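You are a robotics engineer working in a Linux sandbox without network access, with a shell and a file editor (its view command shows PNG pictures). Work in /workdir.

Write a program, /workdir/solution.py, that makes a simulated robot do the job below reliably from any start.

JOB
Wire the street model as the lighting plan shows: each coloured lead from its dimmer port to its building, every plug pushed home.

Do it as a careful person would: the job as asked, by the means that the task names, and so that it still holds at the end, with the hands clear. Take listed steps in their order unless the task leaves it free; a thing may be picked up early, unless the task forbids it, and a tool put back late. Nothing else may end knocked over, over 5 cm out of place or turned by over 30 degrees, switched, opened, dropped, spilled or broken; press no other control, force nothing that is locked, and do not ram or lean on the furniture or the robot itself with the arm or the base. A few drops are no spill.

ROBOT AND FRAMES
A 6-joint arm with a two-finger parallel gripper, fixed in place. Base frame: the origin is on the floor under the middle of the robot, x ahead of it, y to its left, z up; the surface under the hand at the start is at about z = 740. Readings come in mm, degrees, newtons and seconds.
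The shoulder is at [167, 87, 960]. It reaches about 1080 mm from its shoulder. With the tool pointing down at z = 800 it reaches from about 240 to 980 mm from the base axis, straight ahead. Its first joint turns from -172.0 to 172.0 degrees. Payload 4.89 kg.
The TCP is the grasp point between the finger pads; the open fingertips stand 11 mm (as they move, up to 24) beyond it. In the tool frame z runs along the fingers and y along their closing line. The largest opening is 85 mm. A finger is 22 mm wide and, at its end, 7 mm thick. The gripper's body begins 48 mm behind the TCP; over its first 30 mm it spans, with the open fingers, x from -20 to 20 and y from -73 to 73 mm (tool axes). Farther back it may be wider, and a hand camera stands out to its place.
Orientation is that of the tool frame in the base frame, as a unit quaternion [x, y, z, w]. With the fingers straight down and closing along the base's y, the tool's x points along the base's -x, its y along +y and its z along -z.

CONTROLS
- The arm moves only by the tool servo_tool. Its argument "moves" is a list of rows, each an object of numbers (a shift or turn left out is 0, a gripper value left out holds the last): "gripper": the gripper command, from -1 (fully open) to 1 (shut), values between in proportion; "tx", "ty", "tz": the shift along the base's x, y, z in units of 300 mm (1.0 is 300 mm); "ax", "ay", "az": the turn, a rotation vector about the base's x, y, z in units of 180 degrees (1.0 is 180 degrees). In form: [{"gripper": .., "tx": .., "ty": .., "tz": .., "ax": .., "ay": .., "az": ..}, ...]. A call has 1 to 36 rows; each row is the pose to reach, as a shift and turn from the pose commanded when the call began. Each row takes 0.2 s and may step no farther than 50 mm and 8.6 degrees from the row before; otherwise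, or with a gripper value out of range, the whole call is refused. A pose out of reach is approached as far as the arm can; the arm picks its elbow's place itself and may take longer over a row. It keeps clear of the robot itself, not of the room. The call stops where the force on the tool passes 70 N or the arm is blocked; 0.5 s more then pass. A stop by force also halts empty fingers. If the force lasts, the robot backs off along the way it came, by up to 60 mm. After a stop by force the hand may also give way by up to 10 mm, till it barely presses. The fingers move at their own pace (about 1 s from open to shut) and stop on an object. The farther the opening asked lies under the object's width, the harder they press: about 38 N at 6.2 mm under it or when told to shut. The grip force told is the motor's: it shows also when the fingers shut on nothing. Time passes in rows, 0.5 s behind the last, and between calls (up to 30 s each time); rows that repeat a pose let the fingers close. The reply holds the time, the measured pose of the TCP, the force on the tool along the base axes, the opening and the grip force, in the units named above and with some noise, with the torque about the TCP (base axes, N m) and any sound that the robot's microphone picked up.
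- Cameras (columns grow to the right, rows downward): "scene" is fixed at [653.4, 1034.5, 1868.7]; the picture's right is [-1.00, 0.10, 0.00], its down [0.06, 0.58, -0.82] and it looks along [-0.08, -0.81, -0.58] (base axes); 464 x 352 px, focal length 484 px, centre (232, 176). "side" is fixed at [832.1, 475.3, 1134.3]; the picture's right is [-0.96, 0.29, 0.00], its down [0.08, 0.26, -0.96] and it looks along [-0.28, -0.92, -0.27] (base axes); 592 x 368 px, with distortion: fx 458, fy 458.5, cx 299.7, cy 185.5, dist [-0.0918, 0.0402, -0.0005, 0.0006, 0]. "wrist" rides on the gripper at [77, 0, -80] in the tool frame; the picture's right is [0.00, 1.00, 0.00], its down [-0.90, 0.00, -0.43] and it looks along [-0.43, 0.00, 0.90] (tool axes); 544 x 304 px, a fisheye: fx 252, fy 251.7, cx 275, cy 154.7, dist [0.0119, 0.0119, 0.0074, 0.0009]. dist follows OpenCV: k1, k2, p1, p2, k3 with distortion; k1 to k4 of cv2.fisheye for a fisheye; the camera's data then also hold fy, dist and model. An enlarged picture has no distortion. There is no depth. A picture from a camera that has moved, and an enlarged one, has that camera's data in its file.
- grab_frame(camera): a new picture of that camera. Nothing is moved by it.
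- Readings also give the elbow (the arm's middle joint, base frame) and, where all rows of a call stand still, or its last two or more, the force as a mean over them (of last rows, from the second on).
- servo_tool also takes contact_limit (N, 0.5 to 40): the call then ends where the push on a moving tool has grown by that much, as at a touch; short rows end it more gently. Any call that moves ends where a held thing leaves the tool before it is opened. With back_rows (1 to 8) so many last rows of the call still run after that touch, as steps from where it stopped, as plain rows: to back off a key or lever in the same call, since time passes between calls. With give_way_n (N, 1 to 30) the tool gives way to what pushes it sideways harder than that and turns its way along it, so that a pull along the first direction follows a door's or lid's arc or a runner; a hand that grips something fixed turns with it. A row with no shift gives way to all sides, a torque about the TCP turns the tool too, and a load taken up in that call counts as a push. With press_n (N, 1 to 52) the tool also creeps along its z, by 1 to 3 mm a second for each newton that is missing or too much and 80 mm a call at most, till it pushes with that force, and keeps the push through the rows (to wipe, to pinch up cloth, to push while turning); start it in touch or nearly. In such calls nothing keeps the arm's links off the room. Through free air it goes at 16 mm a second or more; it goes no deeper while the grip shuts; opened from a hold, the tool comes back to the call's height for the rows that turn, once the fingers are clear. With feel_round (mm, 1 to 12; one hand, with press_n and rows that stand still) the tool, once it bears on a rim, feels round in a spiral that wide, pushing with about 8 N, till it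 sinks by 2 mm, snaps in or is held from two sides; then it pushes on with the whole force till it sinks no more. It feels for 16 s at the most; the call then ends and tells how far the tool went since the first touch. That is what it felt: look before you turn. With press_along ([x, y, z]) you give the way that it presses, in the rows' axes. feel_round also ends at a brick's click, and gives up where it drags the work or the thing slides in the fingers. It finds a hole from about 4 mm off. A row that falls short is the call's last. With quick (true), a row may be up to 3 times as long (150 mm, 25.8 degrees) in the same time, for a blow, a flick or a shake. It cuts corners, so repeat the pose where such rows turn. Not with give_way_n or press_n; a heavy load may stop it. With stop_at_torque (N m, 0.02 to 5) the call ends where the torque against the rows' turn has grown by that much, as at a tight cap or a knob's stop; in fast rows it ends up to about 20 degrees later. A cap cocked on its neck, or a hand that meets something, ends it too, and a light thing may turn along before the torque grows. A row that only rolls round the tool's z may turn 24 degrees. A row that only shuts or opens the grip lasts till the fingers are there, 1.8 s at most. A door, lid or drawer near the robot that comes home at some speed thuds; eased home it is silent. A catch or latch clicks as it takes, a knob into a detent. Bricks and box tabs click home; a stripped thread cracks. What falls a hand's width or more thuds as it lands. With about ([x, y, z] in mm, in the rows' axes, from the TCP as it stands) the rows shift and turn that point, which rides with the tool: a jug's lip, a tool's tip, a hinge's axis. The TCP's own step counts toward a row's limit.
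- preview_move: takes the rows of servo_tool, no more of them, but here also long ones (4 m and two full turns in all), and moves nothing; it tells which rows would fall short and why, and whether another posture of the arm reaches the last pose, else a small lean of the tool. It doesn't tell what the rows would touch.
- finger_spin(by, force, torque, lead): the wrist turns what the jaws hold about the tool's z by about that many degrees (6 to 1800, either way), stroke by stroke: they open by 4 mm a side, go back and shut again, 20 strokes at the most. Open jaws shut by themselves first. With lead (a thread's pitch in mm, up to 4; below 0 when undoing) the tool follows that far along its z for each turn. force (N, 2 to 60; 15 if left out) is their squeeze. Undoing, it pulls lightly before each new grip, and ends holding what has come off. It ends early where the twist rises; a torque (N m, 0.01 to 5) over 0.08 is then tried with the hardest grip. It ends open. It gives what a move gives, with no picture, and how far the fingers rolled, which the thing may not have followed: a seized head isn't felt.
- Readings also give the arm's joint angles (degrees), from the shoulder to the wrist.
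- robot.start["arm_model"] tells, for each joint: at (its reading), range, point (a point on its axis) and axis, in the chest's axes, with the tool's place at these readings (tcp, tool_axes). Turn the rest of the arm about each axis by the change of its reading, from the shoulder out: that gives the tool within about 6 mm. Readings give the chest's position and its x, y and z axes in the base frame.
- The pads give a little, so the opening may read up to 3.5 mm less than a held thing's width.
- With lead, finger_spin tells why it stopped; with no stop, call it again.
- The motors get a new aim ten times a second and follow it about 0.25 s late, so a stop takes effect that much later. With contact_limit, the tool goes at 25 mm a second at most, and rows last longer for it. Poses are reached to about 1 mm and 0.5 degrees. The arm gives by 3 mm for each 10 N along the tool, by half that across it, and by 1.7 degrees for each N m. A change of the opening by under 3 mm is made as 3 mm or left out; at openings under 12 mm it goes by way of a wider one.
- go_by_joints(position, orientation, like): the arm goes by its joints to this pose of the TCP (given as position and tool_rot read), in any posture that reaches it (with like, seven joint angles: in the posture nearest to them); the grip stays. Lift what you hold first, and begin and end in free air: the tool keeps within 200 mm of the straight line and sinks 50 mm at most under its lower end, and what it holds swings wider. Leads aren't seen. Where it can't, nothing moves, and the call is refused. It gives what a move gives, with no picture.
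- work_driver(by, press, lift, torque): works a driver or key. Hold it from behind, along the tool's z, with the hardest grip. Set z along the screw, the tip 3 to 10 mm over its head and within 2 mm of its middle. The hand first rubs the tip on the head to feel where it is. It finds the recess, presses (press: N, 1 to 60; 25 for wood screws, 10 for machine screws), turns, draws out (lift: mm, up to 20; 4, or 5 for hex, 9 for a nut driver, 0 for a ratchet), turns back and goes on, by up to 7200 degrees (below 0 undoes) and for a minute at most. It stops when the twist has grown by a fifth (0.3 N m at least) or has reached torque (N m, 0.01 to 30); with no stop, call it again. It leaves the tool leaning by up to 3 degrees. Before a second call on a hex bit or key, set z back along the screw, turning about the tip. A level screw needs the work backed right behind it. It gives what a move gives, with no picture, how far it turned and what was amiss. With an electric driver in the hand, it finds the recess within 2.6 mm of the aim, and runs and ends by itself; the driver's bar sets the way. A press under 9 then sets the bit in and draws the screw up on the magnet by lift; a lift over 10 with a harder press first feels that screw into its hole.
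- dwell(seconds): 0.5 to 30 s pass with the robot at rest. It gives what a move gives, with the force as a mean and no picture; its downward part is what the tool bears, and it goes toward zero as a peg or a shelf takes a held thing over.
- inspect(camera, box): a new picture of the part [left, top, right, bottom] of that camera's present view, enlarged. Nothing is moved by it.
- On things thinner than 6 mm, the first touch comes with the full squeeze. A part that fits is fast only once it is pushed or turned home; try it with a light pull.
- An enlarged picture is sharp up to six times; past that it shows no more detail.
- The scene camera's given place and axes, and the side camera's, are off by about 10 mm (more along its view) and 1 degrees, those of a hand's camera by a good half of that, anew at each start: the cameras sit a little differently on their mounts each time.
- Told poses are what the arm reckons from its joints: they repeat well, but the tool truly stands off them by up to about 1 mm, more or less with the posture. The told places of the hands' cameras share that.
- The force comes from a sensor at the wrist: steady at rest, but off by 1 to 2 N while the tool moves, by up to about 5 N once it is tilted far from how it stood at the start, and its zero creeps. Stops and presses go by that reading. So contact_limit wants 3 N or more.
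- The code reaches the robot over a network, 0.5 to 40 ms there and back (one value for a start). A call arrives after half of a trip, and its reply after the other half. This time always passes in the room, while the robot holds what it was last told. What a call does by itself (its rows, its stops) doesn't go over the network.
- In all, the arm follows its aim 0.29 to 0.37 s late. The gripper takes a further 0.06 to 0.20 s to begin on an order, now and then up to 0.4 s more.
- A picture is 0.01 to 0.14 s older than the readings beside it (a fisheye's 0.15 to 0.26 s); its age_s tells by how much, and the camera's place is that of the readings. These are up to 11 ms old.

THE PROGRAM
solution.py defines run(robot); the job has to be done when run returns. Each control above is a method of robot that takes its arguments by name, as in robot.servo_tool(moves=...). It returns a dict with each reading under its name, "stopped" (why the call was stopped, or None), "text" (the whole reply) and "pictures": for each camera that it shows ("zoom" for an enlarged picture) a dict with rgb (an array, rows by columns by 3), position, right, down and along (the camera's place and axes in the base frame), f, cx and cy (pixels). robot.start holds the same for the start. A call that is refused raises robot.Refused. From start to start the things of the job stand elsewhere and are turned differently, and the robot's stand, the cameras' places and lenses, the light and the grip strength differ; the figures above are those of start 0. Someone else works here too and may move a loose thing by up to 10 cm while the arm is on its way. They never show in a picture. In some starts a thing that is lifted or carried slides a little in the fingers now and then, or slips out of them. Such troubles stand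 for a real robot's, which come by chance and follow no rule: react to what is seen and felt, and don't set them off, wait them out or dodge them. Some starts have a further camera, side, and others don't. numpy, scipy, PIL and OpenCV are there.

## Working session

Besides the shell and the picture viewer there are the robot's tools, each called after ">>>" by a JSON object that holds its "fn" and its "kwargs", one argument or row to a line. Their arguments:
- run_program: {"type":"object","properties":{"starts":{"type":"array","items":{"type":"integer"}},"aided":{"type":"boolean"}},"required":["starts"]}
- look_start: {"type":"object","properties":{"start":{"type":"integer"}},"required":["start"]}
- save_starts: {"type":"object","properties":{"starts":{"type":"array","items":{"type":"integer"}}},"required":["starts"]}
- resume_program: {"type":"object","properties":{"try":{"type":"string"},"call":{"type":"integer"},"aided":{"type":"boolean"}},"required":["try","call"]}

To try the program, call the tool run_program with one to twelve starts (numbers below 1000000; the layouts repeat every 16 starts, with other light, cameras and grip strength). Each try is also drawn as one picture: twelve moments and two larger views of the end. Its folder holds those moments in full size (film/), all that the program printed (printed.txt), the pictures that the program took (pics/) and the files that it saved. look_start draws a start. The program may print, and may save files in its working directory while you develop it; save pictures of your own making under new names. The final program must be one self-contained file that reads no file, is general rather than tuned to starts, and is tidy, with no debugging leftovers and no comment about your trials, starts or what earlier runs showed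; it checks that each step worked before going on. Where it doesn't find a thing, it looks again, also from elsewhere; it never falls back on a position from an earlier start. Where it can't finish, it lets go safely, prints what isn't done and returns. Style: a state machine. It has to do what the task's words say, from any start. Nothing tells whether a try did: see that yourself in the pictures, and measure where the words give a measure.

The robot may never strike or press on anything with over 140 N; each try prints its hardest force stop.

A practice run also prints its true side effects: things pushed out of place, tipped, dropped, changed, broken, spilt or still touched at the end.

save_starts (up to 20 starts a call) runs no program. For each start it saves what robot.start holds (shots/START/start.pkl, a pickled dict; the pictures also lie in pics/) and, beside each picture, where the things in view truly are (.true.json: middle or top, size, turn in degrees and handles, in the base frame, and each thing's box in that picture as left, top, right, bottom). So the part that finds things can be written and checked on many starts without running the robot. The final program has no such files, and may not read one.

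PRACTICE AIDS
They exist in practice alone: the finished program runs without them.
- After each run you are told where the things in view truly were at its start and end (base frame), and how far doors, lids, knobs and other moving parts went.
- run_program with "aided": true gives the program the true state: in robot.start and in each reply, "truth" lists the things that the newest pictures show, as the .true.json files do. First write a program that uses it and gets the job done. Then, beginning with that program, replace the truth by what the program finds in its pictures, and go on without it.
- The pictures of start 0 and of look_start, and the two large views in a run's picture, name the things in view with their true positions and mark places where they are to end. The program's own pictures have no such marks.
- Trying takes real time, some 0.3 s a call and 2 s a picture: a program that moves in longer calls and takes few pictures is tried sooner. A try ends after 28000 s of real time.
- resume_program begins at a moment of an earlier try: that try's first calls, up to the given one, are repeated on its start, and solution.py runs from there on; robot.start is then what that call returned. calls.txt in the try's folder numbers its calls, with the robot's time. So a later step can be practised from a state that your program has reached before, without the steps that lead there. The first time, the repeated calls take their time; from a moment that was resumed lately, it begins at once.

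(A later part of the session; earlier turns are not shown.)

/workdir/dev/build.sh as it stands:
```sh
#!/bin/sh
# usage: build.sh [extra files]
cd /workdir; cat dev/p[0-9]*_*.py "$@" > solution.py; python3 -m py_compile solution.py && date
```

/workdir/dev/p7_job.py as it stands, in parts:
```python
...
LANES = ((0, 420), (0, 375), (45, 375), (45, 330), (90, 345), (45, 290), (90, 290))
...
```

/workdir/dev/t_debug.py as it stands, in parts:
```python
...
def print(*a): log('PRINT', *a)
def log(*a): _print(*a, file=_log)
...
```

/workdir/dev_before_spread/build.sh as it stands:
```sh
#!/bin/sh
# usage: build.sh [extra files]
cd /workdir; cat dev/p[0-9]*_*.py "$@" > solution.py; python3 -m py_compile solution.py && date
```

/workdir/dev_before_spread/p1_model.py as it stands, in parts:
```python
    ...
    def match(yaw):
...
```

```bash
cd /workdir && cat dev/p7*.py
```

```text
# ---------------------------------------------------------------- the job

# Places on the table to search, as (x, y, half of the side): on the left (1), right (-1) and in front.
ZONES = {1: (50.0, 430.0, 270.0), -1: (50.0, -400.0, 270.0), 0: (-60.0, 20.0, 270.0)}
# Where to measure the sockets from, as (y, yaw, tilt).
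SOCKET_SIGHTS = ((0, 0, 50), (0, 35, 50), (185, 0, 50), (185, -30, 30), (0, 0, 25), (0, -35, 50),
                 (-155, 0, 50), (-155, 30, 30))
FORWARD = heading(0.0)
# A held plug is carried at this height, and on this track in front of the model.
CARRY_HEIGHT = 95.0
TRACK_X = -70.0
# A lead's loose plug has to be this far forward, or it would catch on the model's corner.
CLEAR_X = -15.0
# From up to FARTHEST_X, a lead is towed there by its held plug, which has to go TAIL_LAG farther.
FARTHEST_X = 110.0
TAIL_LAG = 85.0
TOW_X = -120.0
# The loose plug comes to rest about this far to the side of the port that takes the other.
OPEN_LAG = 300.0
DRAG_HEIGHT = 25.0
# A lead whose plugs a drag doesn't free is lifted by its cord, and spread over this length.
SPREAD = 220.0
# A lead that is held this high by a plug hangs free, its other plug so far behind the hand.
HOIST_HEIGHT = 470.0
HANG = 47.0
# Beside the model it is lifted this far back, so that a lead that it takes along stays on the table.
HOIST_X = 40.0
# The lanes to lay it down in, the steadiest first: how far the hand is turned along the lane, and how
# far to the side of the socket the other plug comes down. The cord draws that plug in to LAID_LAG.
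LANES = ((0, 420), (0, 375), (45, 375), (45, 330), (90, 345), (45, 290), (90, 290))
LAID_LAG = 345.0
# The way that lays a hanging lead down straight, as (share of the way along the table, height).
LAYING_ARC = ((0.0, HOIST_HEIGHT), (0.0, 425.0), (0.23, 385.0), (0.56, 300.0), (0.86, 170.0),
              (1.0, CARRY_HEIGHT))
# A plug that has snapped in is pushed right home with this force (N), and may stand out by this much.
SEATING_PUSH = 20.0
MOST_GAP = 2.5
# After so many setbacks a lead is given up, and the whole job.
MOST_SETBACKS = 12
MOST_IN_ALL = 50


def wall_y(side):
    """Where the model ends on its left (1) or right (-1)."""
    return MODEL_BOXES[0][1][1] if side > 0 else MODEL_BOXES[2][0][1]


def resting_y(socket, side):
    """Where a lead's loose plug comes to rest on one side, once the other is in this socket."""
    return SOCKET_Y[socket] + side * OPEN_LAG


@dataclass(frozen=True)
class Lead:
    """A lead as a survey shows it, and how often loose leads lie across it."""
    colour: str
    survey: Survey
    covered: int

    @cached_property
    def places(self):
        return map_places(self.survey.masks[self.colour])

    @property
    def middle(self):
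        return self.places.mean(0)

    @property
    def side(self):
        return 1 if self.middle[1] > 0 else -1

    @cached_property
    def plugs(self):
        """The plugs that are in sight: first the one at the uncovered end, or that nearer to the model."""
        return sorted(self.survey.plugs(self.colour), key=lambda plug: (
            -self.survey.uncut_from(self.colour, plug) if self.covered else self.side * plug.centre[1]))

    @property
    def ends(self):
        """Where the plugs lie, or else the rearmost place at which the lead is seen."""
        return np.array([plug.centre for plug in self.plugs] or [self.places[np.argmax(self.places[:, 0])]])

    @property
    def behind(self):
        """Whether a plug lies so far back that it would catch on the model's corner."""
        return self.ends[:, 0].max() > CLEAR_X + 10.0

    @property
    def towable(self):
        """Whether the lead will follow its inner plug along the table and leave the other within reach."""
        return (not self.covered and len(self.plugs) == 2
                and all(plug.centre[0] < FARTHEST_X and plug.axis[0] > 0.3 for plug in self.plugs))


def cheapest_first(options):
    return [option for _, option in sorted(options, key=lambda pair: pair[0])]


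def laying_way(start, end, lower=0.0):
    """The poses that lay a lead down, from hanging over start to a pose over end."""
    return [Pose(start + share * (end.point - start), end.yaw, end.pitch).at_height(height - lower)
            for share, height in LAYING_ARC]


def trail(start, goal, ends):
    """The poses of a straight drag, where the lead's ends then lie, and how slack it got on the way.

    The hand turns as the lead does.
    """
    way, slack, first = [], 0.0, ends - start.point
    lengths = np.linalg.norm(first, axis=1)
    for point in np.linspace(start.point, goal, 12):
        distances = np.linalg.norm(ends - point, axis=1)
        slack = max(slack, np.mean(lengths - distances))
        ends = point + (ends - point) * np.minimum(1.0, lengths / distances)[:, None]
        turned = np.mean([wrap(yaw_of(end - point) - yaw_of(was)) for end, was in zip(ends, first)])
        way.append(Pose(point, start.yaw + np.clip(turned, -50.0, 50.0), 0.0))
    return way, ends, slack


class Job:
    """The state machine: each state is a method that returns the next one, or None at the end."""

    def __init__(self, robot):
        self.arm = Arm(robot)
        self.room = Room(self.arm)
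        self.names = {}
        self.wiring = {}
        self.setbacks = Counter()
        self.pinches = Counter()
        self.dragged = set()
        self.misses = []
        self.sides = {}
        self.lanes = Counter()
        self.surveys = []
        self.colour = None
        self.socket = None
        self.plug = None
        self.lead = None
        self.pinch = None
        self.hold = None

    def run(self):
        state = self.find_model
        while state:
            try:
                state = state()
            except (Trouble, self.arm.robot.Refused) as trouble:
                print(f"{state.__name__}: {trouble}")
                self.setbacks[self.colour] += 1
                self.misses += [self.plug.centre] if self.plug else [self.pinch.point] if self.pinch else []
                state = self.after_trouble(state)

    def empty_sockets(self, colour):
        return [socket for socket in self.wiring[colour] if socket not in self.room.filled]

    def filled_socket(self):
        return next(socket for socket in self.wiring[self.colour] if socket in self.room.filled)

    def loose(self, but):
        """The leads that aren't plugged in at all."""
        return [colour for colour in self.wiring if colour != but and len(self.empty_sockets(colour)) == 2]

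    def lead_in(self, survey, colour):
        return Lead(colour, survey, survey.crossings_over(colour, self.loose(but=colour)))

    def wanted(self):
        """The leads to go on with: one that is plugged in at one end only, or else all the rest."""
        left = [c for c in self.wiring if self.empty_sockets(c) and self.setbacks[c] < MOST_SETBACKS]
        return [c for c in left if len(self.empty_sockets(c)) == 1] or left

    # ---- learning the scene

    def find_model(self):
        arm = self.arm
        arm.frame, arm.mount = Frame((0.0, 0.0, TABLE_Z), 0.0), np.zeros(6)
        ahead = float(np.clip(yaw_of(arm.pose.point), -50.0, 50.0))
        others = sorted((-60.0, -20.0, 20.0, 60.0), key=lambda azimuth: abs(azimuth - ahead))
        for azimuth in [ahead, *others][self.setbacks[None]:]:
            arm.move(self.room.over(arm.pose, 320.0),
                     Pose(540.0 * heading(azimuth) + 480.0 * UP, azimuth, 0.0), opening=85.0, rest=2)
            frame = find_dimmer(arm.wide_view())
            if frame:
                # From straight above, its place depends least on how the camera sits.
                arm.frame = frame
                arm.move(sight_pose(DIMMER_TOP * UP, 480.0, 0.0, CLEAR_SIGHT), rest=2)
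                arm.frame = find_dimmer(arm.wide_view()) or frame
                return self.measure_model
        return self.finish

    def measure_model(self):
        """Finds the sockets from several sides, which also tells how the camera sits."""
        arm, sightings, views = self.arm, [], []
        for y, yaw, tilt in SOCKET_SIGHTS:
            pose = sight_pose(np.array([0.0, y, SOCKET_Z]), 220.0, yaw, tilt)
            arm.move(*([] if views else [pose.at_height(400.0)]), pose, rest=3)
            views.append(arm.told_view((125, 4, 425, 304)))
            view = arm.placed(views[-1])
            holes = [find_hole(view, place, 15.0 if len(views) < 3 else 7.0) for place in socket_places()]
            sightings += [(views[-1], socket, view.project(hole))
                          for socket, hole in enumerate(holes) if hole is not None]
            if len(sightings) < 2 * len(views):
                raise Trouble("the sockets aren't where the dimmer seemed to be")
            arm.frame, arm.mount, misfit = fit_model(sightings, arm.frame)
        if misfit > 1.5 or len({k for _, k, _ in sightings}) < len(SOCKET_Y):
            raise Trouble("the sockets don't fit the model")
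        square_on = {sight[0]: view for sight, view in zip(SOCKET_SIGHTS, views) if sight[1:] == (0, 50)}
        for socket in BUILDINGS:
            nearest = min(square_on, key=lambda y: abs(y - SOCKET_Y[socket]))
            self.names[socket] = name_on_model(arm.placed(square_on[nearest]), socket)
        return self.read_plan

    def read_plan(self):
        for y, half_width, yaw in ((0, 370, 0), (120, 300, 0), (-120, 300, 0), (0, 420, 20), (0, 420, -20)):
            self.room.go(sight_pose(np.array([310.0, y, 160.0]), 520.0, yaw, 56.0), rest=2)
            found = read_plan(self.arm.picture_of(
                [(290, y + side, z) for side in (-half_width, half_width) for z in (0, 280)]), self.names)
            if found:
                card, self.wiring = found
                self.room.card = Solid(*CARD_BOX, card)
                return self.choose
        raise Trouble("the plan can't be read")

    # ---- looking at the leads

    def look_at_zone(self, zone, yaw):
        x, y, half = zone
        target = np.array([x, y, 0.0])
        poses = (sight_pose(target, max(2 * half, 420.0), yaw, tilt) for tilt in range(15, 60, 5))
        pose = next((p for p in poses if self.arm.reaches(p) and self.room.clearance(p) > 15.0), None)
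        if pose is None:
            return None
        self.room.go(pose, lowest=120.0, opening=OPENING, rest=2)
        square = half * np.array([(a, b, 0.0) for a in (-1, 1) for b in (-1, 1)])
        tiles = (square[:, None] + 1.1 * square) / 2 if half > 200 else [square]
        return Survey([self.arm.picture_of(target + tile) for tile in tiles], self.room.screens)

    def look_closely(self, point, pose):
        self.room.go(pose, opening=OPENING, rest=3)
        view = self.arm.picture_of([point + 65.0 * heading(a) for a in range(0, 360, 45)])
        return view, Survey([view], self.room.screens)

    def choose(self):
        """Looks for the next plug to take, or else for a cord by which to move one."""
        wanted, self.plug, self.pinch = self.wanted(), None, None
        if not wanted:
            return self.verify
        if len(self.empty_sockets(wanted[0])) == 1:
            self.colour = wanted[0]
            return self.find_other_end
        known = [side for side in (1, -1) if any(self.sides.get(c, side) == side for c in wanted)]
        for yaw, sides in ((0.0, known), (0.0, ZONES), (30.0, ZONES), (-30.0, ZONES)):
            nearest_first = sorted(sides, key=lambda side: abs(ZONES[side][1] - self.arm.pose.point[1]))
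            surveys = [self.look_at_zone(ZONES[side], yaw) for side in nearest_first]
            self.surveys = [survey for survey in surveys if survey]
            state = self.surveys and self.plan_step(wanted)
            if state:
                return state
        print(f"no way to take the {' or '.join(wanted)} lead")
        self.setbacks.update({colour: 4 for colour in wanted})
        self.misses.clear()
        self.pinches.clear()
        return self.choose

    def takeable(self, survey, colour, plug):
        missed = sum(np.linalg.norm(place - plug.centre) < 12.0 for place in self.misses)
        if missed >= 2 or inside_table(plug.centre) <= 0.0:
            return False
        pose = self.room.plug_grasp(survey, colour, plug, 7.0)
        return bool(pose and self.room.sight_pair(plug.centre, pose.yaw))

    def awkwardness(self, plug):
        """How badly placed for the hand a plug would be if it came to lie about there."""
        grasp = plug_pose(plug, 5.0)
        cramped = max(0.0, 42.0 - self.room.clearance(grasp))
        return cramped / 12.0 + 3.0 * (not self.arm.reaches(grasp, 30.0))

    def crowding(self, side, y, sockets):
        """How badly the cords of these sockets would crowd a loose plug that lies at y."""
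        room = min((side * (y - SOCKET_Y[k]) for k in sockets), default=OPEN_LAG)
        return np.interp(room, (20, 45, 75), (4, 0.7, 0))

    def hindrance(self, lead, leads):
        """How much it would disturb or crowd the other leads to take this one first.

        A lead that has been drawn forward lies in the way of the others, and so goes before them.
        """
        others = [other for other in leads if other is not lead]
        crossed = sum(0 < other.middle[1] / lead.middle[1] < 1 for other in others)
        crowding = [self.crowding(other.side, resting_y(self.wiring[other.colour][0], other.side),
                                  self.wiring[lead.colour]) for other in others]
        return 8.0 * lead.covered + crossed + max(crowding, default=0.0) - 2.5 * (lead.colour in self.dragged)

    def plan_step(self, wanted):
        """Settles which lead comes next, and returns the state that begins on it, or None."""
        surveys = {c: max(self.surveys, key=lambda survey: survey.masks[c].sum()) for c in wanted}
        leads = [self.lead_in(survey, c) for c, survey in surveys.items() if survey.masks[c].sum() > 1000]
        self.sides.update({lead.colour: lead.side for lead in leads})
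        for lead in sorted(leads, key=lambda lead: self.hindrance(lead, leads)):
            self.lead, self.colour, self.socket = lead, lead.colour, self.wiring[lead.colour][0]
            free = [plug for plug in lead.plugs if self.takeable(lead.survey, lead.colour, plug)]
            first_free = bool(free) and len(lead.plugs) == 2 and free[0] is lead.plugs[0]
            ready = first_free and (lead.towable or lead.covered)
            if not ready and self.pinches[lead.colour] < (4 if not free else 1 if lead.behind else 0):
                by_middle = lead.behind and lead.colour not in self.dragged
                self.pinch = self.choose_pinch(lead, by_middle)
                if self.pinch:
                    return self.drag if by_middle else self.spread
            if free:
                self.plug = free[0]
                return self.pick
        return None

    def find_other_end(self):
        """Looks for the loose plug of a lead that is plugged in at its other end."""
< truncated lines 318-373 >
...pend((cost, way))
        return next((way for way in cheapest_first(options) if self.room.passable([start, *way])), None)

    def pinch_cord(self, rough):
        arm, room, colour = self.arm, self.room, self.colour
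        self.pinches[colour] += 1
        sights = room.close_sights(rough.point, rough.yaw)
        if not sights:
            raise Trouble(f"the {colour} cord can't be seen from nearby")
        _, close = self.look_closely(rough.point, sights[0][1])
        places, directions = close.cord(colour)
        distances = np.linalg.norm(places - rough.point, axis=1)
        order = [k for k in np.argsort(distances)[::2] if distances[k] < 40.0]
        pose = room.cord_grasp(close, colour, places[order], directions[order], 4.0)
        if pose is None:
            raise Trouble(f"the {colour} cord can't be pinched where it was seen")
        room.go(pose.at_height(25.0))
        free_force = arm.force
        if arm.feel(-20.0 * UP, 4.0, 6.0) or not arm.feel(-9.0 * UP, 0.7, 4.0):
            raise Trouble("the fingertips didn't find the table beside the cord")
        arm.settle(free_force)
        arm.grip(0.0)
        if not self.holds_cord():
            raise Trouble(f"the {colour} cord isn't between the fingers")

    def holds_cord(self):
        """Whether the fingers hold one strand of cord or two."""
        return 1.0 < self.arm.gap < 3 * BOOT_R

    def drag(self):
        """Draws a loose lead forward by its cord, so that its plugs come free."""
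        arm = self.arm
        self.pinch_cord(self.pinch)
        self.dragged.add(self.colour)
        way = self.drag_way(self.lead, arm.pose)
        if way is None:
            raise Trouble(f"there is no room to drag the {self.colour} lead")
        arm.move(*way, way[-1].at_height(8.0), pace=0.4)
        self.let_go()
        return self.choose

    def spread_way(self, side, yaw):
        """The way that lays a lead that hangs by its cord down on a free place beside the model."""
        clutter, options = self.clutter(), []
        for x, out, direction in itertools.product((-40, 0, 40), (80, 140, 200, 260), range(0, 360, 30)):
            start = np.array([x, wall_y(side) + side * out, 0.0])
            end = start + SPREAD * heading(direction)
            way = laying_way(start, Pose(end, yaw, 0.0), CARRY_HEIGHT - DRAG_HEIGHT)
            if inside_table(end) > 60.0 and self.room.clearance(way[-1].at_height(8.0)) > 20.0:
                cost = (4.0 * clutter(start) + 2.0 * clutter([pose.point for pose in way]) + out / 200.0
                        + self.awkwardness(Plug(start + PLUG_R * UP, -heading(direction))))
                options.append((cost, way))
        return self.first_passable(options)

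    def spread(self):
        """Lifts a loose lead by its cord and lays it down at full length, which parts its plugs."""
        way = self.spread_way(self.lead.side, self.pinch.yaw)
        if way is None:
            return self.drag
        self.pinch_cord(self.pinch)
        self.lay_out(way)
        self.arm.move(way[-1].at_height(8.0), pace=0.4)
        self.let_go()
        return self.choose

    def lay_out(self, way):
        """Lifts the held lead till it hangs free, and lays it down along a way."""
        arm, room, height = self.arm, self.room, way[0].point[2]
        side, x, y = self.lead.side, TRACK_X, self.lead.middle[1]
        if side * (arm.pose.point[1] - wall_y(side)) > 0.0:
            x, y = HOIST_X, side * max(side * y, side * wall_y(side) + 70.0)
        top = room.over(Pose(np.array([x, y, 0.0]), arm.pose.yaw, way[0].pitch), height)
        room.go(top.at_height(190.0), CARRY_HEIGHT, pace=0.5, rest=3)
        if arm.feel(top.point - arm.pose.point, 10.0, 5.0):
            raise Trouble(f"the {self.colour} lead is caught or has slipped out")
        room.go(way[0], height, pace=0.3, rest=5)
        arm.move(way[1], pace=0.1)
        arm.move(*way[2:], pace=0.35)

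    # ---- plugging in

    def pick(self):
        arm, room, colour, rough = self.arm, self.room, self.colour, self.plug
        sights = sorted(room.sight_pair(rough.centre, yaw_of(rough.axis)),
                        key=lambda pose: abs(wrap(pose.yaw - arm.pose.yaw)))
        views, surveys = zip(*[self.look_closely(rough.centre, pose) for pose in sights])
        plug = sighted_plug(surveys, colour, rough.centre)
        plug = plug and fit_plug(views, [survey.grey for survey in surveys], colour, plug)
        poses = [plug and room.plug_grasp(survey, colour, plug, 4.0) for survey in surveys]
        if not all(poses):
            raise Trouble(f"the {colour} plug can't be taken where it was seen")
        self.take(plug, max(poses, key=lambda pose: pose.point[2]))
        arm.move(room.over(arm.pose, CARRY_HEIGHT), pace=0.5)
        self.check_held()
        if len(self.empty_sockets(colour)) == 1:
            return self.carry
        return self.tow if self.lead.towable and rough is self.lead.plugs[0] else self.hoist

    def take(self, plug, pose):
        arm = self.arm
        self.room.go(pose.shifted(20.0 * UP), opening=OPENING)
        arm.move_exactly(pose.shifted(20.0 * UP))
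        if arm.feel(-20.0 * UP, 3.0, 6.0) and arm.measured.point[2] > pose.point[2] + 1.5:
            raise Trouble(f"the fingers met something over the {self.colour} plug")
        if abs(arm.grip(0.0) - 2 * PLUG_R) > 1.1:
            raise Trouble(f"the fingers didn't close on the {self.colour} plug")
        self.hold = Hold.of(plug, arm.measured)

    def holds_plug(self):
        return self.hold is not None and abs(self.arm.gap - 2 * PLUG_R) < 1.1

    def check_held(self):
        if not self.holds_plug():
            raise Trouble(f"the {self.colour} plug isn't between the fingers")

    def tow(self):
        """Draws the lead tail first, till its other plug is clear of the model's front corner."""
        trailing, side = self.lead.plugs[1].centre * (1, 1, 0), self.lead.side
        if trailing[0] < CLEAR_X + 10.0:
            return self.carry
        out = max(side * trailing[1], side * wall_y(side) + 115.0)
        stage = np.array([TOW_X + TAIL_LAG, side * out, 0.0])
        way = unit(stage - trailing)
        yaw = float(np.clip(yaw_of(-way), -45.0, 45.0))
        apart = np.clip((self.plug.centre - trailing) @ heading(yaw_of(self.plug.axis) + 90.0), -45.0, 45.0)
        goal = stage + TAIL_LAG * way + apart * heading(yaw + 90.0) + CARRY_HEIGHT * UP
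        goal[0] = np.clip(goal[0], TOW_X, TRACK_X)
        pose = self.room.drawn_in(Pose(goal, yaw, self.hold.pitch), side * 90.0)
        self.room.go(pose, CARRY_HEIGHT, pace=0.5)
        self.check_held()
        return self.carry

    def lane(self):
        """The way that lays the hanging lead down toward its socket, its other plug on a free place.

        Lanes that the lead has been laid in before come last.
        """
        colour, end, clutter, options = self.colour, self.at_socket(-TRACK_X), self.clutter(), []
        for side, (rank, (turned, span)), x in itertools.product((1, -1), enumerate(LANES), (-95, -70, -120)):
            yaw, y = -side * turned, end.point[1]
            start = np.array([x, y + side * span, 0.0]) + HANG * heading(yaw)
            way = laying_way(start, Pose(end.point, yaw, end.pitch))
            plug = Plug(np.array([x, y + side * min(span - 10.0, LAID_LAG), PLUG_R]), heading(side * 60.0))
            cost = (4.0 * clutter(plug.centre + plane((-20, -30, 0), (10, 0, 0), (0, 10, 0), 5, 7))
                    + 2.0 * clutter(np.linspace(plug.centre, (x, y + side * span, 0.0), 5))
                    + clutter([pose.point for pose in way]) + self.awkwardness(plug)
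                    + self.crowding(side, plug.centre[1], self.room.filled)
                    + 0.2 * rank + abs(x + 95.0) / 60.0
                    + 0.7 * self.lanes[colour, side] + 1.2 * self.lanes[colour, side, yaw])
            options.append((cost, way))
        return self.first_passable(options)

    def hoist(self):
        """Lifts the whole lead by the held plug, which draws it out of any other, and lays it straight."""
        colour, way = self.colour, self.lane()
        if way is None:
            raise Trouble(f"there is no room to lay the {colour} lead out")
        self.lay_out(way)
        self.sides[colour] = side = 1 if way[0].point[1] > way[-1].point[1] else -1
        self.lanes.update([(colour, side), (colour, side, way[0].yaw)])
        self.check_held()
        return self.carry

    def at_socket(self, distance):
        """The pose that has the held plug's middle at a distance in front of its socket."""
        return self.hold.pose_for(socket_places()[self.socket] - distance * FORWARD)

    def carry(self):
        """Comes to the socket along the track, so that the cord stays off the other plugs."""
        arm, room = self.arm, self.room
        if arm.pose.point[0] > TRACK_X + 10.0:
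            room.go(arm.pose.shifted((TRACK_X - arm.pose.point[0]) * FORWARD), CARRY_HEIGHT, pace=0.5)
        room.go(self.at_socket(-TRACK_X).at_height(CARRY_HEIGHT), CARRY_HEIGHT, pace=0.5)
        arm.move(self.at_socket(PIN + 20.0).at_height(55.0), self.at_socket(PIN + 14.0), pace=0.4)
        self.check_held()
        return self.plug_in

    def plug_in(self):
        arm = self.arm
        arm.move_exactly(self.at_socket(PIN + 5.0))
        free_force = arm.force
        arm.feel((PIN + 5.0 - BODY + 7.0) * FORWARD, 1.5, 24.0)
        home = arm.heard_snap()
        if not home and self.holds_plug():
            arm.follow([arm.pose] * 3, press_n=40.0, feel_round=5.0,
                       press_along=list(map(float, arm.frame.axes @ FORWARD)))
            home = arm.heard_snap()
        if home:
            arm.settle(free_force - SEATING_PUSH * FORWARD)
        arm.settle(free_force)
        if not home and self.holds_plug():
            self.room.filled.pop(self.socket, None)
            arm.move(self.at_socket(PIN + 15.0), pace=0.2)
            raise Trouble(f"the {self.colour} plug didn't go home")
        self.room.filled[self.socket] = self.colour
        return self.withdraw

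    def gaps(self, sockets):
        """How far the plugs in these sockets stand out, seen from above (None for no plug)."""
        y = SOCKET_Y[list(sockets)]
        self.room.go(sight_pose(np.array([-30.0, y.mean(), SOCKET_Z]), 290.0, 0.0, 5.0), rest=3)
        corners = [(x, side, SOCKET_Z) for x in (-110, 10) for side in (y.min() - 40, y.max() + 40)]
        view = self.arm.picture_of(corners)
        grey = table_grey(view, unhidden(view, self.room.screens))
        return {k: plug_gap(view, grey, self.room.filled[k], k) for k in sockets}

    def check_plug(self):
        return self.mend(self.gaps([self.socket])) or self.choose

    def verify(self):
        for group in (BUILDINGS[:3], PORTS, BUILDINGS[3:]):
            sockets = [k for k in group if k in self.room.filled]
            state = sockets and self.mend(self.gaps(sockets))
            if state:
                return state
        return self.finish

    def mend(self, gaps):
        """The state that deals with the first plug that isn't home, or None."""
        for socket, gap in gaps.items():
            if gap is None or gap > MOST_GAP:
                self.colour, self.socket = self.room.filled[socket], socket
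                print(f"the {self.colour} plug isn't home")
                self.setbacks[self.colour] += 1
                if gap is None or self.setbacks[self.colour] >= MOST_SETBACKS:
                    del self.room.filled[socket]
                    return self.choose
                self.plug = Plug(socket_places()[socket] - (BODY + gap) * FORWARD, FORWARD)
                return self.press_home
        return None

    def press_home(self):
        self.take(self.plug, plug_pose(self.plug, 5.0))
        return self.plug_in

    def unplug(self):
        """Draws a lead's only plugged end out again, to lay the lead out afresh."""
        arm, colour = self.arm, self.colour
        self.setbacks[colour] += 1
        self.socket = self.filled_socket()
        plug = Plug(socket_places()[self.socket] - BODY * FORWARD, FORWARD)
        self.take(plug, plug_pose(plug, 5.0))
        arm.move(arm.pose.shifted(-35.0 * FORWARD), pace=0.06)
        self.check_held()
        del self.room.filled[self.socket]
        return self.hoist

    def put_back(self):
        """Lays the held plug on a free place of the table again, within its cord's reach."""
        colour, clutter, options = self.colour, self.clutter(), []
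        if len(self.empty_sockets(colour)) == 1:
            places = [(side, resting_y(self.filled_socket(), side)) for side in (1, -1)]
        else:
            side = self.sides[colour]
            places = [(side, wall_y(side) + side * out) for out in (170.0, 210.0, 130.0)]
        for (side, y), x in itertools.product(places, (-90.0, -60.0)):
            pose = Pose(np.array([x, y, 25.0]), side * 55.0, 5.0)
            options.append((2.0 * clutter(pose.point) + self.crowding(side, y, self.room.filled)
                            + 0.5 * (side != self.sides[colour])
                            + 9.0 * (not self.room.can_take(pose.at_height(2.0), 15.0)), (side, pose)))
        self.sides[colour], pose = cheapest_first(options)[0]
        self.room.go(pose, CARRY_HEIGHT, pace=0.5)
        return self.set_down

    def set_down(self):
        depth = max(self.arm.pose.point[2] - 2.0, 1.0)
        self.arm.feel(-depth * UP, max(2.0, depth / 30.0), 4.0)
        return self.withdraw

    def let_go(self):
        self.hold = None
        self.arm.grip(OPENING)
        self.arm.move(self.room.over(self.arm.pose, 110.0), pace=0.6)

    # ---- ending

    def worn_out(self):
        return sum(self.setbacks.values()) >= MOST_IN_ALL

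    def after_trouble(self, failed):
        """The state that lays down whatever is held, ready for another attempt."""
        if not self.wiring:
            return self.find_model if self.setbacks[None] < 4 else self.finish
        if failed == self.withdraw and self.worn_out():
            return self.finish
        if failed == self.spread and self.holds_cord():
            return self.set_down
        if not self.hold or self.arm.gap < PLUG_R or failed in (self.set_down, self.unplug):
            return self.withdraw
        return self.set_down if failed in (self.pick, self.put_back) else self.put_back

    def withdraw(self):
        self.let_go()
        if self.worn_out():
            return self.finish
        return self.check_plug if self.socket in self.room.filled else self.choose

    def finish(self):
        if not self.wiring:
            print("not done: the model or its plan wasn't found, so nothing is wired")
        for colour in self.wiring:
            if self.empty_sockets(colour):
                print(f"not done: {len(self.empty_sockets(colour))} of the {colour} lead's plugs aren't in")
        return None


def run(robot):
    Job(robot).run()
```

```bash
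cd /workdir && sed -n 315,376p dev/p7_job.py; cat dev/brief.sh; cat dev/t_debug.py; cat dev/hoists.sh
```

```text
    def find_other_end(self):
        """Looks for the loose plug of a lead that is plugged in at its other end."""
        colour, side = self.colour, self.sides[self.colour]
        self.socket, = self.empty_sockets(colour)
        for zone in ((-40.0, resting_y(self.filled_socket(), side), 190.0), ZONES[0], ZONES[side]):
            survey = self.look_at_zone(zone, 0.0)
            if survey and survey.masks[colour].any():
                self.lead = self.lead_in(survey, colour)
                self.plug = next(iter(self.lead.plugs), None)
            if self.plug:
                break
        if self.plug and not self.lead.covered and self.takeable(self.lead.survey, colour, self.plug):
            return self.pick
        return self.unplug

    def clutter(self):
        """A function that tells for places on the table how much of the other loose leads lies near."""
        mask = union(survey.leads(self.loose(but=self.colour)) for survey in self.surveys)
        near = cv2.GaussianBlur(grown(mask, 20).astype(np.float32), (0, 0), 8)
        return lambda places: sample(near, map_pixels(np.reshape(places, (1, -1, 3)))).mean()

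    def first_passable(self, options):
        """The cheapest of these (cost, way) options that the hand can follow, or None."""
        return next((way for way in cheapest_first(options)
                     if self.arm.reaches(way[0]) and self.room.passable(way)), None)

    # ---- moving a lead by its cord

    def choose_pinch(self, lead, by_middle):
        """A pose on the cord, near its middle or else near one plug; or None."""
        places, directions = lead.survey.cord(lead.colour)
        if not len(places):
            return None
        distances = np.linalg.norm(places[:, None] - lead.ends, axis=2)
        if by_middle:
            costs = 0.4 * distances[:, 0] - 1.4 * distances.min(1)
        else:
            costs = abs(distances[:, self.pinches[lead.colour] % len(lead.ends)] - 70.0)
        costs += 20.0 * lead.survey.tightness(lead.colour, places)
        costs += 150.0 * sum(np.linalg.norm(places - miss, axis=1) < 25.0 for miss in self.misses)
        order = np.argsort(costs)[::3]
        return self.room.cord_grasp(lead.survey, lead.colour, places[order], directions[order], 7.0)

    def drag_way(self, lead, start):
        """The way from a pinch that trails a lead's plugs to a free place off the model's corner."""
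        distances = np.linalg.norm(lead.ends - start.point, axis=1)
        trailing, clutter, options = lead.ends[distances < distances.min() + 70.0], self.clutter(), []
        for x, out in itertools.product(np.arange(-270.0, 0.0, 20.0), np.arange(-60.0, 360.0, 20.0)):
            goal = np.array([x, wall_y(lead.side) + lead.side * out, DRAG_HEIGHT])
            way, ends, slack = trail(start.at_height(DRAG_HEIGHT), goal, trailing)
            inner = ends[np.argmin(lead.side * ends[:, 1])]
            plug = Plug(inner * (1, 1, 0) + PLUG_R * UP, unit((inner - goal) * (1, 1, 0)))
            cost = (np.linalg.norm(goal - start.point) / 100.0 + slack / 15.0
                    + max(0.0, 40.0 - np.linalg.norm(ends - trailing, axis=1).max()) / 10.0
                    + max(0.0, ends[:, 0].max() - CLEAR_X + 10.0) / 40.0
                    + max(0.0, TOW_X + 15.0 - ends[:, 0].min()) / 10.0
                    + self.awkwardness(plug) + 1.4 * clutter(ends))
            options.append((cost, way))
        return next((way for way in cheapest_first(options) if self.room.passable([start, *way])), None)

    def pinch_cord(self, rough):
#!/bin/sh
# usage: brief.sh run-prefix : the notable lines of each log
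for d in /workdir/runs/$1*; do echo "== $(basename $d)"; python3 - $d/log.txt ${2:-200} <<'P'
import sys,re
line=''; seen=set()
for l in open(sys.argv[1]):
    l=l.rstrip().split('; the commanded pose')[0]
    m=re.match(r'(drag|spread|unplug|put_back|hoist|press_home|reseat|nudge) #(\d+) t=\d+ (\w+)',l)
    if m:
        if l not in seen: line+=f' {m[1]}#{m[2]}:{m[3]}'
        seen.add(l); continue
    m=re.match(r'  lane \[(.*)\]',l)
    if m:
        w=m[1].split(); line+=f'({w[1]}{w[3]})'; continue
    m=re.match(r'  gaps \{([3-7]): ([^,]*)\} (.*)',l)
    if m:
        far=[p for p in eval(m[3]) if abs(p[0][2]-38)>3]
        line+=f' [{m[1]}:{" ".join("%d,%d,%d"%tuple(p[0]) for p in far)}]'; continue
    if re.search(r'^PRINT|press_n|Error|heard: (?!snap|pop)|left the',l) and (line or l not in seen):
        if line: print(line); line=''
        print('   ',l.strip()[:int(sys.argv[2])]); seen.add(l)
print(line)
P
done


# ---- development logging
import pickle, time, traceback
np.set_printoptions(precision=1, suppress=True, linewidth=200)
_log = open('log.txt', 'w', buffering=1)
_print = print
def print(*a): log('PRINT', *a)
def log(*a): _print(*a, file=_log)
def _wrap(cls, name, after=None, before=None):
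    f = getattr(cls, name)
    def g(self, *a, **k):
        if before: before(self, *a, **k)
        r = f(self, *a, **k)
        if after: after(self, r, *a, **k)
        return r
    g.__name__ = name
    setattr(cls, name, g)
J = []
Hold.centre = lambda self, pose: pose.point + pose.axes @ self.offset
_n = [0]
def truth_plugs(reply, colour):
    F = J[0].arm.frame
    return [(F.from_base(t['centre']).round(0).tolist(), round(wrap(t['yaw'] + 90 - F.yaw)), t.get('tilt')) for t in reply.get('truth') or [] if t['name'] == f'{colour} plug']
class Spy:
    def __init__(s, r): s.r = r; s.start = r.start; s.Refused = r.Refused; s.last = {}; s.calls = 0; s.pic = 0
    def __getattr__(s, n):
        f = getattr(s.r, n)
        def g(**k):
            r = f(**k); s.calls += 1
            if r.get('pictures'): s.last = r
            if n == 'servo_tool':
                odd = [l for l in r['text'].split('\n') if l.split(':')[0] not in ('t', 'position', 'tool_rot', 'wrist_force', 'wrist_torque', 'finger_gap', 'grasp_force', 'joint angles', 'elbow', 'chest position', 'chest axes') and not l.startswith(('joints allow', 'wrist_force', 'mean', 'stops so far'))]
                if odd or r['stopped'] or len(k) > 1:
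                    a = J[0].arm; keep = a.reading; a.reading = r
                    log(f'    #{s.calls}', {q: v for q, v in k.items() if q not in ('moves', 'press_along')}, a.measured.point, 'F', a.force, 'gap', a.gap, odd)
                    a.reading = keep
            return r
        return g
def _state(name):
    def before(self): log(f"{name} #{self.arm.robot.calls} t={self.arm.reading['t']:.0f}", self.colour, self.socket, 'at', self.arm.pose.vector.round(0), 'gap', self.arm.gap)
    _wrap(Job, name, before=before)
for _s in 'find_model read_plan choose drag spread pick tow hoist put_back carry plug_in verify withdraw set_down finish press_home unplug find_other_end'.split(): _state(_s)
def _save(tag, **d):
    _n[0] += 1
    pickle.dump(d, open(f'd{_n[0]:03d}_{tag}.pkl', 'wb')); return _n[0]
def _pack(v):
    d = dict(v.__dict__); d['rgb'] = cv2.imencode('.png', d['rgb'])[1]; return d
def _room(job): return dict(frame=(job.arm.frame.origin, job.arm.frame.yaw), card=(job.room.card.frame.origin, job.room.card.frame.yaw), filled=dict(job.room.filled), colour=job.colour)
def _survey(self, r, views, solids):
    job = J[0]
    n = _save('survey', views=[_pack(v) for v in views], screens=solids, **_room(job))
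    log(f'  survey d{n}', len(views), {c: [(p.centre[:2].round().tolist(), round(yaw_of(p.axis))) for p in self.plugs(c)] for c in job.wanted() if self.masks[c].sum() > 200})
_wrap(Survey, '__init__', _survey)
_fit = fit_plug
def fit_plug(views, greys, colour, guess):
    p = _fit(views, greys, colour, guess)
    log('  fit', p and (p.centre, round(yaw_of(p.axis), 1), round(math.degrees(math.asin(p.axis[2])), 1)), 'truth', truth_plugs(J[0].arm.robot.last, colour))
    return p
_fm = fit_model
_last = []
def fit_model(s, f):
    r = _fm(s, f); _last[:] = [len(s), r[0].origin, r[0].yaw, r[1], r[2]]; return r
_wrap(Job, 'measure_model', lambda self, r: log('  model', *_last))
_wrap(Job, 'gaps', lambda self, r, s: log('  gaps', r, truth_plugs(self.arm.robot.last, self.colour)))
_wrap(Job, 'drag', lambda self, r: log('  dragged', self.pinch.vector, 'hand', self.arm.pose.vector))
_wrap(Job, 'hindrance', lambda self, r, lead, leads: log('  hindrance', lead.colour, round(float(r), 1)))
def _inhand(self, *a):
    v = self.arm.placed(self.arm.told_view((205, 164, 345, 304)))
    m = self.arm.measured
    n = _save('hand', view=_pack(v), pose=m.vector, hold=(self.hold.offset, self.hold.pitch), socket=self.socket, **_room(self))
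    log(f'  inhand d{n}', self.hold.offset, round(self.hold.pitch, 1), 'centre', self.hold.centre(m), 'truth', truth_plugs(self.arm.robot.last, self.colour))
_carry0 = Job.carry
_wrap(Job, 'carry', lambda self, r: _inhand(self))
_wrap(Arm, 'settle', lambda self, r, f: log('    eased', self.force - f, J[0].hold and J[0].hold.centre(self.measured)))
def run(robot):
    job = Job(Spy(robot)); J.append(job)
    try: job.run()
    except SystemExit: _print('EXIT')
    except Exception:
        log(traceback.format_exc()); _print('CRASH', traceback.format_exc()[-300:])
    _print('filled', len(job.room.filled), dict(job.setbacks), 'cpu', round(time.process_time()))
_wrap(Job, 'spread_way', lambda self, r, *a: log('  spread way', r and (r[0].vector, r[-1].point)))
_wrap(Job, 'lane', lambda self, r: log('  lane', r and r[0].vector.round()))
#!/bin/sh
# usage: hoists.sh run-prefix : lane and landing of each hoist
python3 - /workdir/runs/$1* <<'P'
import sys,re
for d in sys.argv[1:]:
    out=[]; lane=None
    for l in open(d+'/log.txt'):
        m=re.match(r'hoist #(\d+) t=\d+ (\w+)',l)
        if m: c=m[2]+'#'+m[1]
        m=re.match(r'  lane \[(.*)\] bend (\S+)',l)
        if m: lane=[float(v) for v in m[1].split()]; b=float(m[2])
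        m=re.match(r'  gaps \{([3-7]): ([^,]*)\} (.*)',l)
        if m and lane:
            far=[p for p in eval(m[3]) if abs(p[0][2]-38)>3]
            nat='N' if b*lane[1]>0 else 'u'
            out.append(f"{c} {nat}({lane[0]:.0f},{lane[1]:.0f})->"+" ".join("(%d,%d,%d)"%tuple(p[0]) for p in far)); lane=None
    print(d.split('/')[-1],' '.join(out))
P
```

```bash
cd /workdir && sh dev/brief.sh 036 120 2>/dev/null | head -150 | cut -c1-220
```

```text
== 036_start144
 drag#32:blue hoist#61:blue(456.0.) [4:-175,58,-267] unplug#93:blue hoist#99:blue(378.-45.) [4:-170,343,7] unplug#124:blue hoist#130:blue(334.-90.)
    #144 {'press_n': 40.0, 'feel_round': 5.0} [-17.7  34.9  32.3] F [-1.7 -0.4 -0.4] gap 13.6 ['the tool went since the firs
 [4:-139,349,7] drag#191:green [6:-93,283,7] drag#270:yellow hoist#294:yellow(420.0.) [5:-109,296,7] [3:-105,-245,7] [7:-107,-378,7]
== 036_start147
 drag#32:red hoist#61:red(-348.0.) [3:-119,-305,7] drag#118:white [7:-83,-379,7] drag#202:yellow [5:-70,-298,7] hoist#290:green(-411.0.) [6:-89,-329,7] drag#343:blue [4:-82,321,7]
== 036_start148
 drag#32:green [6:-80,269,7] [4:-73,318,7] drag#173:yellow [5:-38,-279,7] hoist#254:white(-492.0.) [7:-90,-352,7] drag#308:red [3:-119,-274,7]
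== 036_start151
 drag#32:red [3:-123,-244,6] drag#113:green [6:-86,291,6] drag#196:blue [4:-86,320,6]
    #259 {'press_n': 40.0, 'feel_round': 5.0} [ -16.5 -125.5   34.8] F [-1.8 -0.3 -1.2] gap 13.7 ['the tool went since the f
 drag#274:yellow [5:-51,-306,6] drag#348:white [7:-97,-387,6]
== 036_start152
 drag#32:blue [4:-60,344,6] drag#115:green [6:-81,293,6] drag#190:yellow hoist#214:yellow(-375.0.) [5:-175,-109,-229] unplug#245:yellow hoist#251:yellow(297.-45.) [5:-24,189,6] drag#308:red [3:-94,-265,6] [7:-95,-369,6]
== 036_start154
 drag#32:red
    PRINT pick: the fingers met something over the red plug
 hoist#101:red(-225.45.) [3:-181,53,-286] unplug#131:red hoist#137:red(-171.90.) [3:-181,61,-287] unplug#172:red hoist#178:red(370.-90.) [3:64,402,8] drag#241:blue [4:-71,362,8] drag#323:green [6:-117,266,8] drag#401:yel
== 036_start157
 drag#32:red [3:-59,-198,7] [6:-124,276,7] drag#176:blue [4:] hoist#263:white(348.0.) [7:-163,299,7] spread#322:yellow hoist#352:yellow(420.0.) [5:-107,306,7]
== 036_start159
 drag#32:blue [4:-62,331,7] [6:-135,267,7] [7:-83,-381,7] drag#226:yellow hoist#250:yellow(297.-45.) [5:-179,66,-286] unplug#282:yellow hoist#288:yellow(298.-90.) [5:-171,385,7] [3:-98,-245,7]
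== 036_start160
 drag#32:blue hoist#61:blue(456.0.) [4:-177,62,-268] unplug#92:blue hoist#98:blue(378.-45.) [4:-169,356,7] drag#160:green [6:-111,272,7] drag#236:yellow hoist#260:yellow(420.0.) [5:] [3:-107,-251,7] [7:-107,-374,7]
== 036_start167
 drag#32:red [3:-122,-245,7] drag#117:green [6:-85,288,7] drag#199:blue [4:-98,321,7] drag#276:yellow [5:-49,-302,7] drag#353:white [7:-103,-383,7]
== 036_start173
 drag#32:red [3:-49,-212,7] unplug#78:red hoist#84:red(-303.0.) [3:-198,115,-296] unplug#117:red hoist#123:red(329.-45.) [3:-38,304,7] unplug#145:red hoist#151:red(-270.45.) [3:-126,-258,7] [6:-127,267,7] drag#271:blue [
== 036_start175
 drag#32:blue [4:-60,333,7] [6:-129,271,7] [7:-83,-384,7] drag#235:yellow hoist#259:yellow(297.-45.) [5:-181,65,-285] unplug#293:yellow hoist#299:yellow(298.-90.) [5:-192,38,-288] unplug#333:yellow hoist#339:yellow(-257.
```

```bash
cd /workdir && cat > dev/x_land.py <<'P'
import sys,re,glob
for d in sorted(sum([glob.glob(f'/workdir/runs/{p}_*') for p in sys.argv[1:]],[])):
    lane=None
    try: f=open(d+'/log.txt')
    except: continue
    for l in f:
        m=re.match(r'hoist #(\d+) t=\d+ (\w+)',l)
        if m: c=m[2]+'#'+m[1]
        m=re.match(r'  lane \[(.*?)\]',l)
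        if m: lane=[float(v) for v in m[1].split()]
        m=re.match(r'  inhand .* truth (.*)',l)
        if m and lane: inh=eval(m[1])
        m=re.match(r'  gaps \{([3-7]): ([^,]*)\} (.*)',l)
        if m and lane:
            far=[p for p in eval(m[3]) if abs(p[0][2]-38)>3]
            import math
            hx=lane[0]-47*math.cos(math.radians(lane[3])); hy=lane[1]-47*math.sin(math.radians(lane[3]))
            print(d.split('/')[-1], int(d.split('start')[-1])%16, f"{c:11s} sock {m[1]} hang({hx:.0f},{hy:.0f}) yaw {lane[3]:.0f} ->"," ".join("(%d,%d,%d) %d"%(*p[0],p[1]) for p in far)); lane=None
P
python3 dev/x_land.py 033 034 035 036; grep -n "def inside_table" -A8 dev/p*.py; grep -n "TABLE" dev/p0_head.py dev/p1_model.py dev/p4_leads.py
```

```text
dev/p4_leads.py:20:def inside_table(points):
dev/p4_leads.py-21-    """How far points lie inside the table's edge."""
dev/p4_leads.py-22-    return np.minimum(points[..., :2] - TABLE[0], TABLE[1] - points[..., :2]).min(-1)
dev/p4_leads.py-23-
dev/p4_leads.py-24-
dev/p4_leads.py-25-@dataclass(frozen=True)
dev/p4_leads.py-26-class Plug:
dev/p4_leads.py-27-    centre: np.ndarray
dev/p4_leads.py-28-    axis: np.ndarray
dev/p0_head.py:23:TABLE_Z = 740.0
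dev/p0_head.py:24:TABLE = np.array([(-170.0, -650.0), (530.0, 650.0)])
dev/p1_model.py:21:    grid = plane((-reach, -reach, TABLE_Z + DIMMER_TOP), (step, 0, 0), (0, step, 0), count, count)
dev/p1_model.py:82:        prior = np.r_[(x[2] - TABLE_Z) / 10.0, x[4:7] / 20.0, x[7:] / 2.0]
dev/p4_leads.py:22:    return np.minimum(points[..., :2] - TABLE[0], TABLE[1] - points[..., :2]).min(-1)Traceback (most recent call last):
  File "/workdir/dev/x_land.py", line 17, in <module>
    hx=lane[0]-47*math.cos(math.radians(lane[3])); hy=lane[1]-47*math.sin(math.radians(lane[3]))
                                        ~~~~^^^
IndexError: list index out of range
```

```bash
cd /workdir && sed -i 's/if m: lane=\[float(v) for v in m\[1\].split()\]/if m:\n            lane=[float(v) for v in m[1].split()]\n            if len(lane)<4: lane=None/' dev/x_land.py && python3 dev/x_land.py 032 033 034 035 036; grep -h "  lane" runs/033*/log.txt | head -3; grep -h "  lane" runs/035*/log.txt | head -3
```

```text
036_start144 0 blue#61     sock 4 hang(-95,456) yaw 0 -> (-175,58,-267) -103
036_start144 0 blue#99     sock 4 hang(-95,411) yaw -45 -> (-170,343,7) 168
036_start144 0 blue#130    sock 4 hang(-95,381) yaw -90 -> (-139,349,7) 158
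036_start144 0 yellow#294  sock 5 hang(-95,420) yaw 0 -> (-109,296,7) 62
036_start147 3 red#61      sock 3 hang(-120,-348) yaw 0 -> (-119,-305,7) -74
036_start147 3 green#290   sock 6 hang(-95,-411) yaw 0 -> (-89,-329,7) -54
036_start148 4 white#254   sock 7 hang(-95,-492) yaw 0 -> (-90,-352,7) -59
036_start152 8 yellow#214  sock 5 hang(-95,-375) yaw 0 -> (-175,-109,-229) 126
036_start152 8 yellow#251  sock 5 hang(-95,330) yaw -45 -> (-24,189,6) -2
036_start154 10 red#101     sock 3 hang(-95,-258) yaw 45 -> (-181,53,-286) 116
036_start154 10 red#137     sock 3 hang(-95,-218) yaw 90 -> (-181,61,-287) 114
036_start154 10 red#178     sock 3 hang(-120,417) yaw -90 -> (64,402,8) 26
036_start157 13 white#263   sock 7 hang(-95,348) yaw 0 -> (-163,299,7) 96
036_start157 13 yellow#352  sock 5 hang(-95,420) yaw 0 -> (-107,306,7) -121
036_start159 15 yellow#250  sock 5 hang(-95,330) yaw -45 -> (-179,66,-286) -135
036_start159 15 yellow#288  sock 5 hang(-95,345) yaw -90 -> (-171,385,7) 101
036_start160 0 blue#61     sock 4 hang(-95,456) yaw 0 -> (-177,62,-268) -104
036_start160 0 blue#98     sock 4 hang(-95,411) yaw -45 -> (-169,356,7) 162
036_start160 0 yellow#260  sock 5 hang(-95,420) yaw 0 -> 
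036_start173 13 red#84      sock 3 hang(-120,-303) yaw 0 -> (-198,115,-296) -127
036_start173 13 red#123     sock 3 hang(-95,362) yaw -45 -> (-38,304,7) -128
036_start173 13 red#151     sock 3 hang(-120,-303) yaw 45 -> (-126,-258,7) -74
036_start173 13 white#355   sock 7 hang(-95,348) yaw 0 -> (-144,301,7) 88
036_start173 13 yellow#439  sock 5 hang(-95,420) yaw 0 -> (-77,324,7) 52
036_start175 15 yellow#259  sock 5 hang(-95,330) yaw -45 -> (-181,65,-285) -140
036_start175 15 yellow#299  sock 5 hang(-95,345) yaw -90 -> (-192,38,-288) -144
036_start175 15 yellow#339  sock 5 hang(-95,-290) yaw 45 -> (-111,-303,7) -58
  lane [-125. -228.  470.] bend -1.0
  lane [-145.  372.  470.] bend 1
  lane [-145.  372.  470.] bend 1
  lane [-125. -336.  470.] bend -1.0
  lane [ -20. -300.  470.] bend 1.0
  lane [ -20. -300.  470.] bend 1
```

```bash
cd /workdir && sed -n 1,70p dev/p0_head.py; cat dev/t_allhoist.py; sed -n 1,40p dev/x_take.py
```

```text
"""Wires the street model as its lighting plan shows.

The program is a state machine (class Job). Everything is measured with the wrist camera:
the model's sockets, which also calibrate the camera, the plan, and the leads.

Lengths are in mm, angles in degrees. Most work is done in the model's frame: the origin is
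on the table under the dimmer's middle port, x points into the sockets, y to the left, z up.
"""
import copy
import itertools
import math
from collections import Counter
from dataclasses import dataclass
from functools import cached_property

import cv2
import numpy as np
from scipy import ndimage
from scipy.optimize import least_squares, linear_sum_assignment
from scipy.spatial.transform import Rotation

# The street model.
TABLE_Z = 740.0
TABLE = np.array([(-170.0, -650.0), (530.0, 650.0)])
SOCKET_Y = np.array([243.0, 185.0, 127.0, 72.0, 36.0, 0.0, -36.0, -72.0, -127.0, -185.0])
SOCKET_Z = 37.7
PORTS = (3, 4, 5, 6, 7)
BUILDINGS = (0, 1, 2, 8, 9)
DIMMER_TOP = 68.0
MODEL_BOXES = (((0, 98, 0), (130, 272, 67)), ((0, -90, 0), (90, 90, 69)),
               ((0, -215, 0), (130, -98, 67)), ((60, 102, 60), (126, 272, 135)),
               ((60, -155, 60), (126, -100, 120)), ((60, -210, 60), (126, -160, 150)))

# The leads. A plug's place is the middle of its body; its axis points to the pin.
COLOURS = ("red", "blue", "yellow", "green", "white")
PLUG_R = 7.0
BODY = 15.0
PIN = 24.5
BOOT = 25.0
BOOT_R = 3.8
CORD_R = 2.0

UP = np.array([0.0, 0.0, 1.0])


def unit(v):
    return v / (np.linalg.norm(v, axis=-1, keepdims=True) + 1e-12)


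def heading(yaw):
    return np.array([math.cos(math.radians(yaw)), math.sin(math.radians(yaw)), 0.0])


def yaw_of(v):
    return math.degrees(math.atan2(v[1], v[0]))


def wrap(angle):
    return (angle + 180.0) % 360.0 - 180.0


def turn(axis, angle):
    return Rotation.from_euler(axis, angle, degrees=True).as_matrix()


def tool_axes(yaw, pitch):
    """Fingers down and leaning forward by pitch, the camera behind them, facing along yaw."""
    return turn("z", yaw) @ turn("y", -pitch) @ np.diag([-1.0, 1.0, -1.0])


Lead.towable = property(lambda self: False)
Lead.behind = property(lambda self: self.ends[:, 0].max() > CLEAR_X + 10.0 and J[0].drags[self.colour] < 9 and not any(J[0].takeable(self.survey, self.colour, p) for p in self.plugs))
import sys; sys.path.insert(0,'dev'); from lib import *
run,n=sys.argv[1].split(':'); d=dump(run,int(n)); job=d['job']; S=Survey(d['views'],d['screens']); job.survey=S; room=job.room
for colour in sys.argv[2:]:
  for plug in S.plugs(colour):
    place = S.at_height(plug.centre - GRIP_BEHIND * plug.axis, MAP[0, 0, 2]); yaw=yaw_of(plug.axis)
    beside = (PLUG_R + 5, OPENING / 2 + FINGER_THICKNESS + 1)
    print(colour,plug.centre,yaw,'covered',patch(S.others(colour), place, yaw, BODY - 2, (0, 4)).sum(),'bodies',patch(S.bodies, place, yaw, FINGER_HALF_WIDTH, beside).sum(),'others',patch(S.others(colour), place, yaw, FINGER_HALF_WIDTH + 1, (0, beside[1])).sum())
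    for pitch in (0,5,14):
        p=plug_pose(plug,pitch); print(pitch,job.arm.reaches(p,16),job.arm.reaches(p.at_height(35)),round(room.clearance(p),1),room.passable([p,room.over(p,190)]))
    print('grasp',room.plug_grasp(S,colour,plug,8.0),'sights',len(room.close_sights(plug.centre,yaw)),room.sight_pair(plug.centre,yaw) is not None)
```

```bash
cd /workdir && python3 - <<'P'
s=open('dev/p7_job.py').read()
s=s.replace("""LAID_LAG = 345.0
""","""LAID_LAG = 345.0
# Where that plug may come down between the table's edge and the model, the safest first.
LANES_X = (-65.0, -40.0, -95.0)
""")
s=s.replace("""        for side, (rank, (turned, span)), x in itertools.product((1, -1), enumerate(LANES), (-95, -70, -120)):""","""        for side, (rank, (turned, span)), x in itertools.product((1, -1), enumerate(LANES), LANES_X):""")
s=s.replace("+ 0.2 * rank + abs(x + 95.0) / 60.0","+ 0.2 * rank + abs(x - LANES_X[0]) / 60.0")
open('dev/p7_job.py','w').write(s)
P
sh dev/build.sh dev/t_debug.py
```

```text
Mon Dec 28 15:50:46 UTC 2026
```

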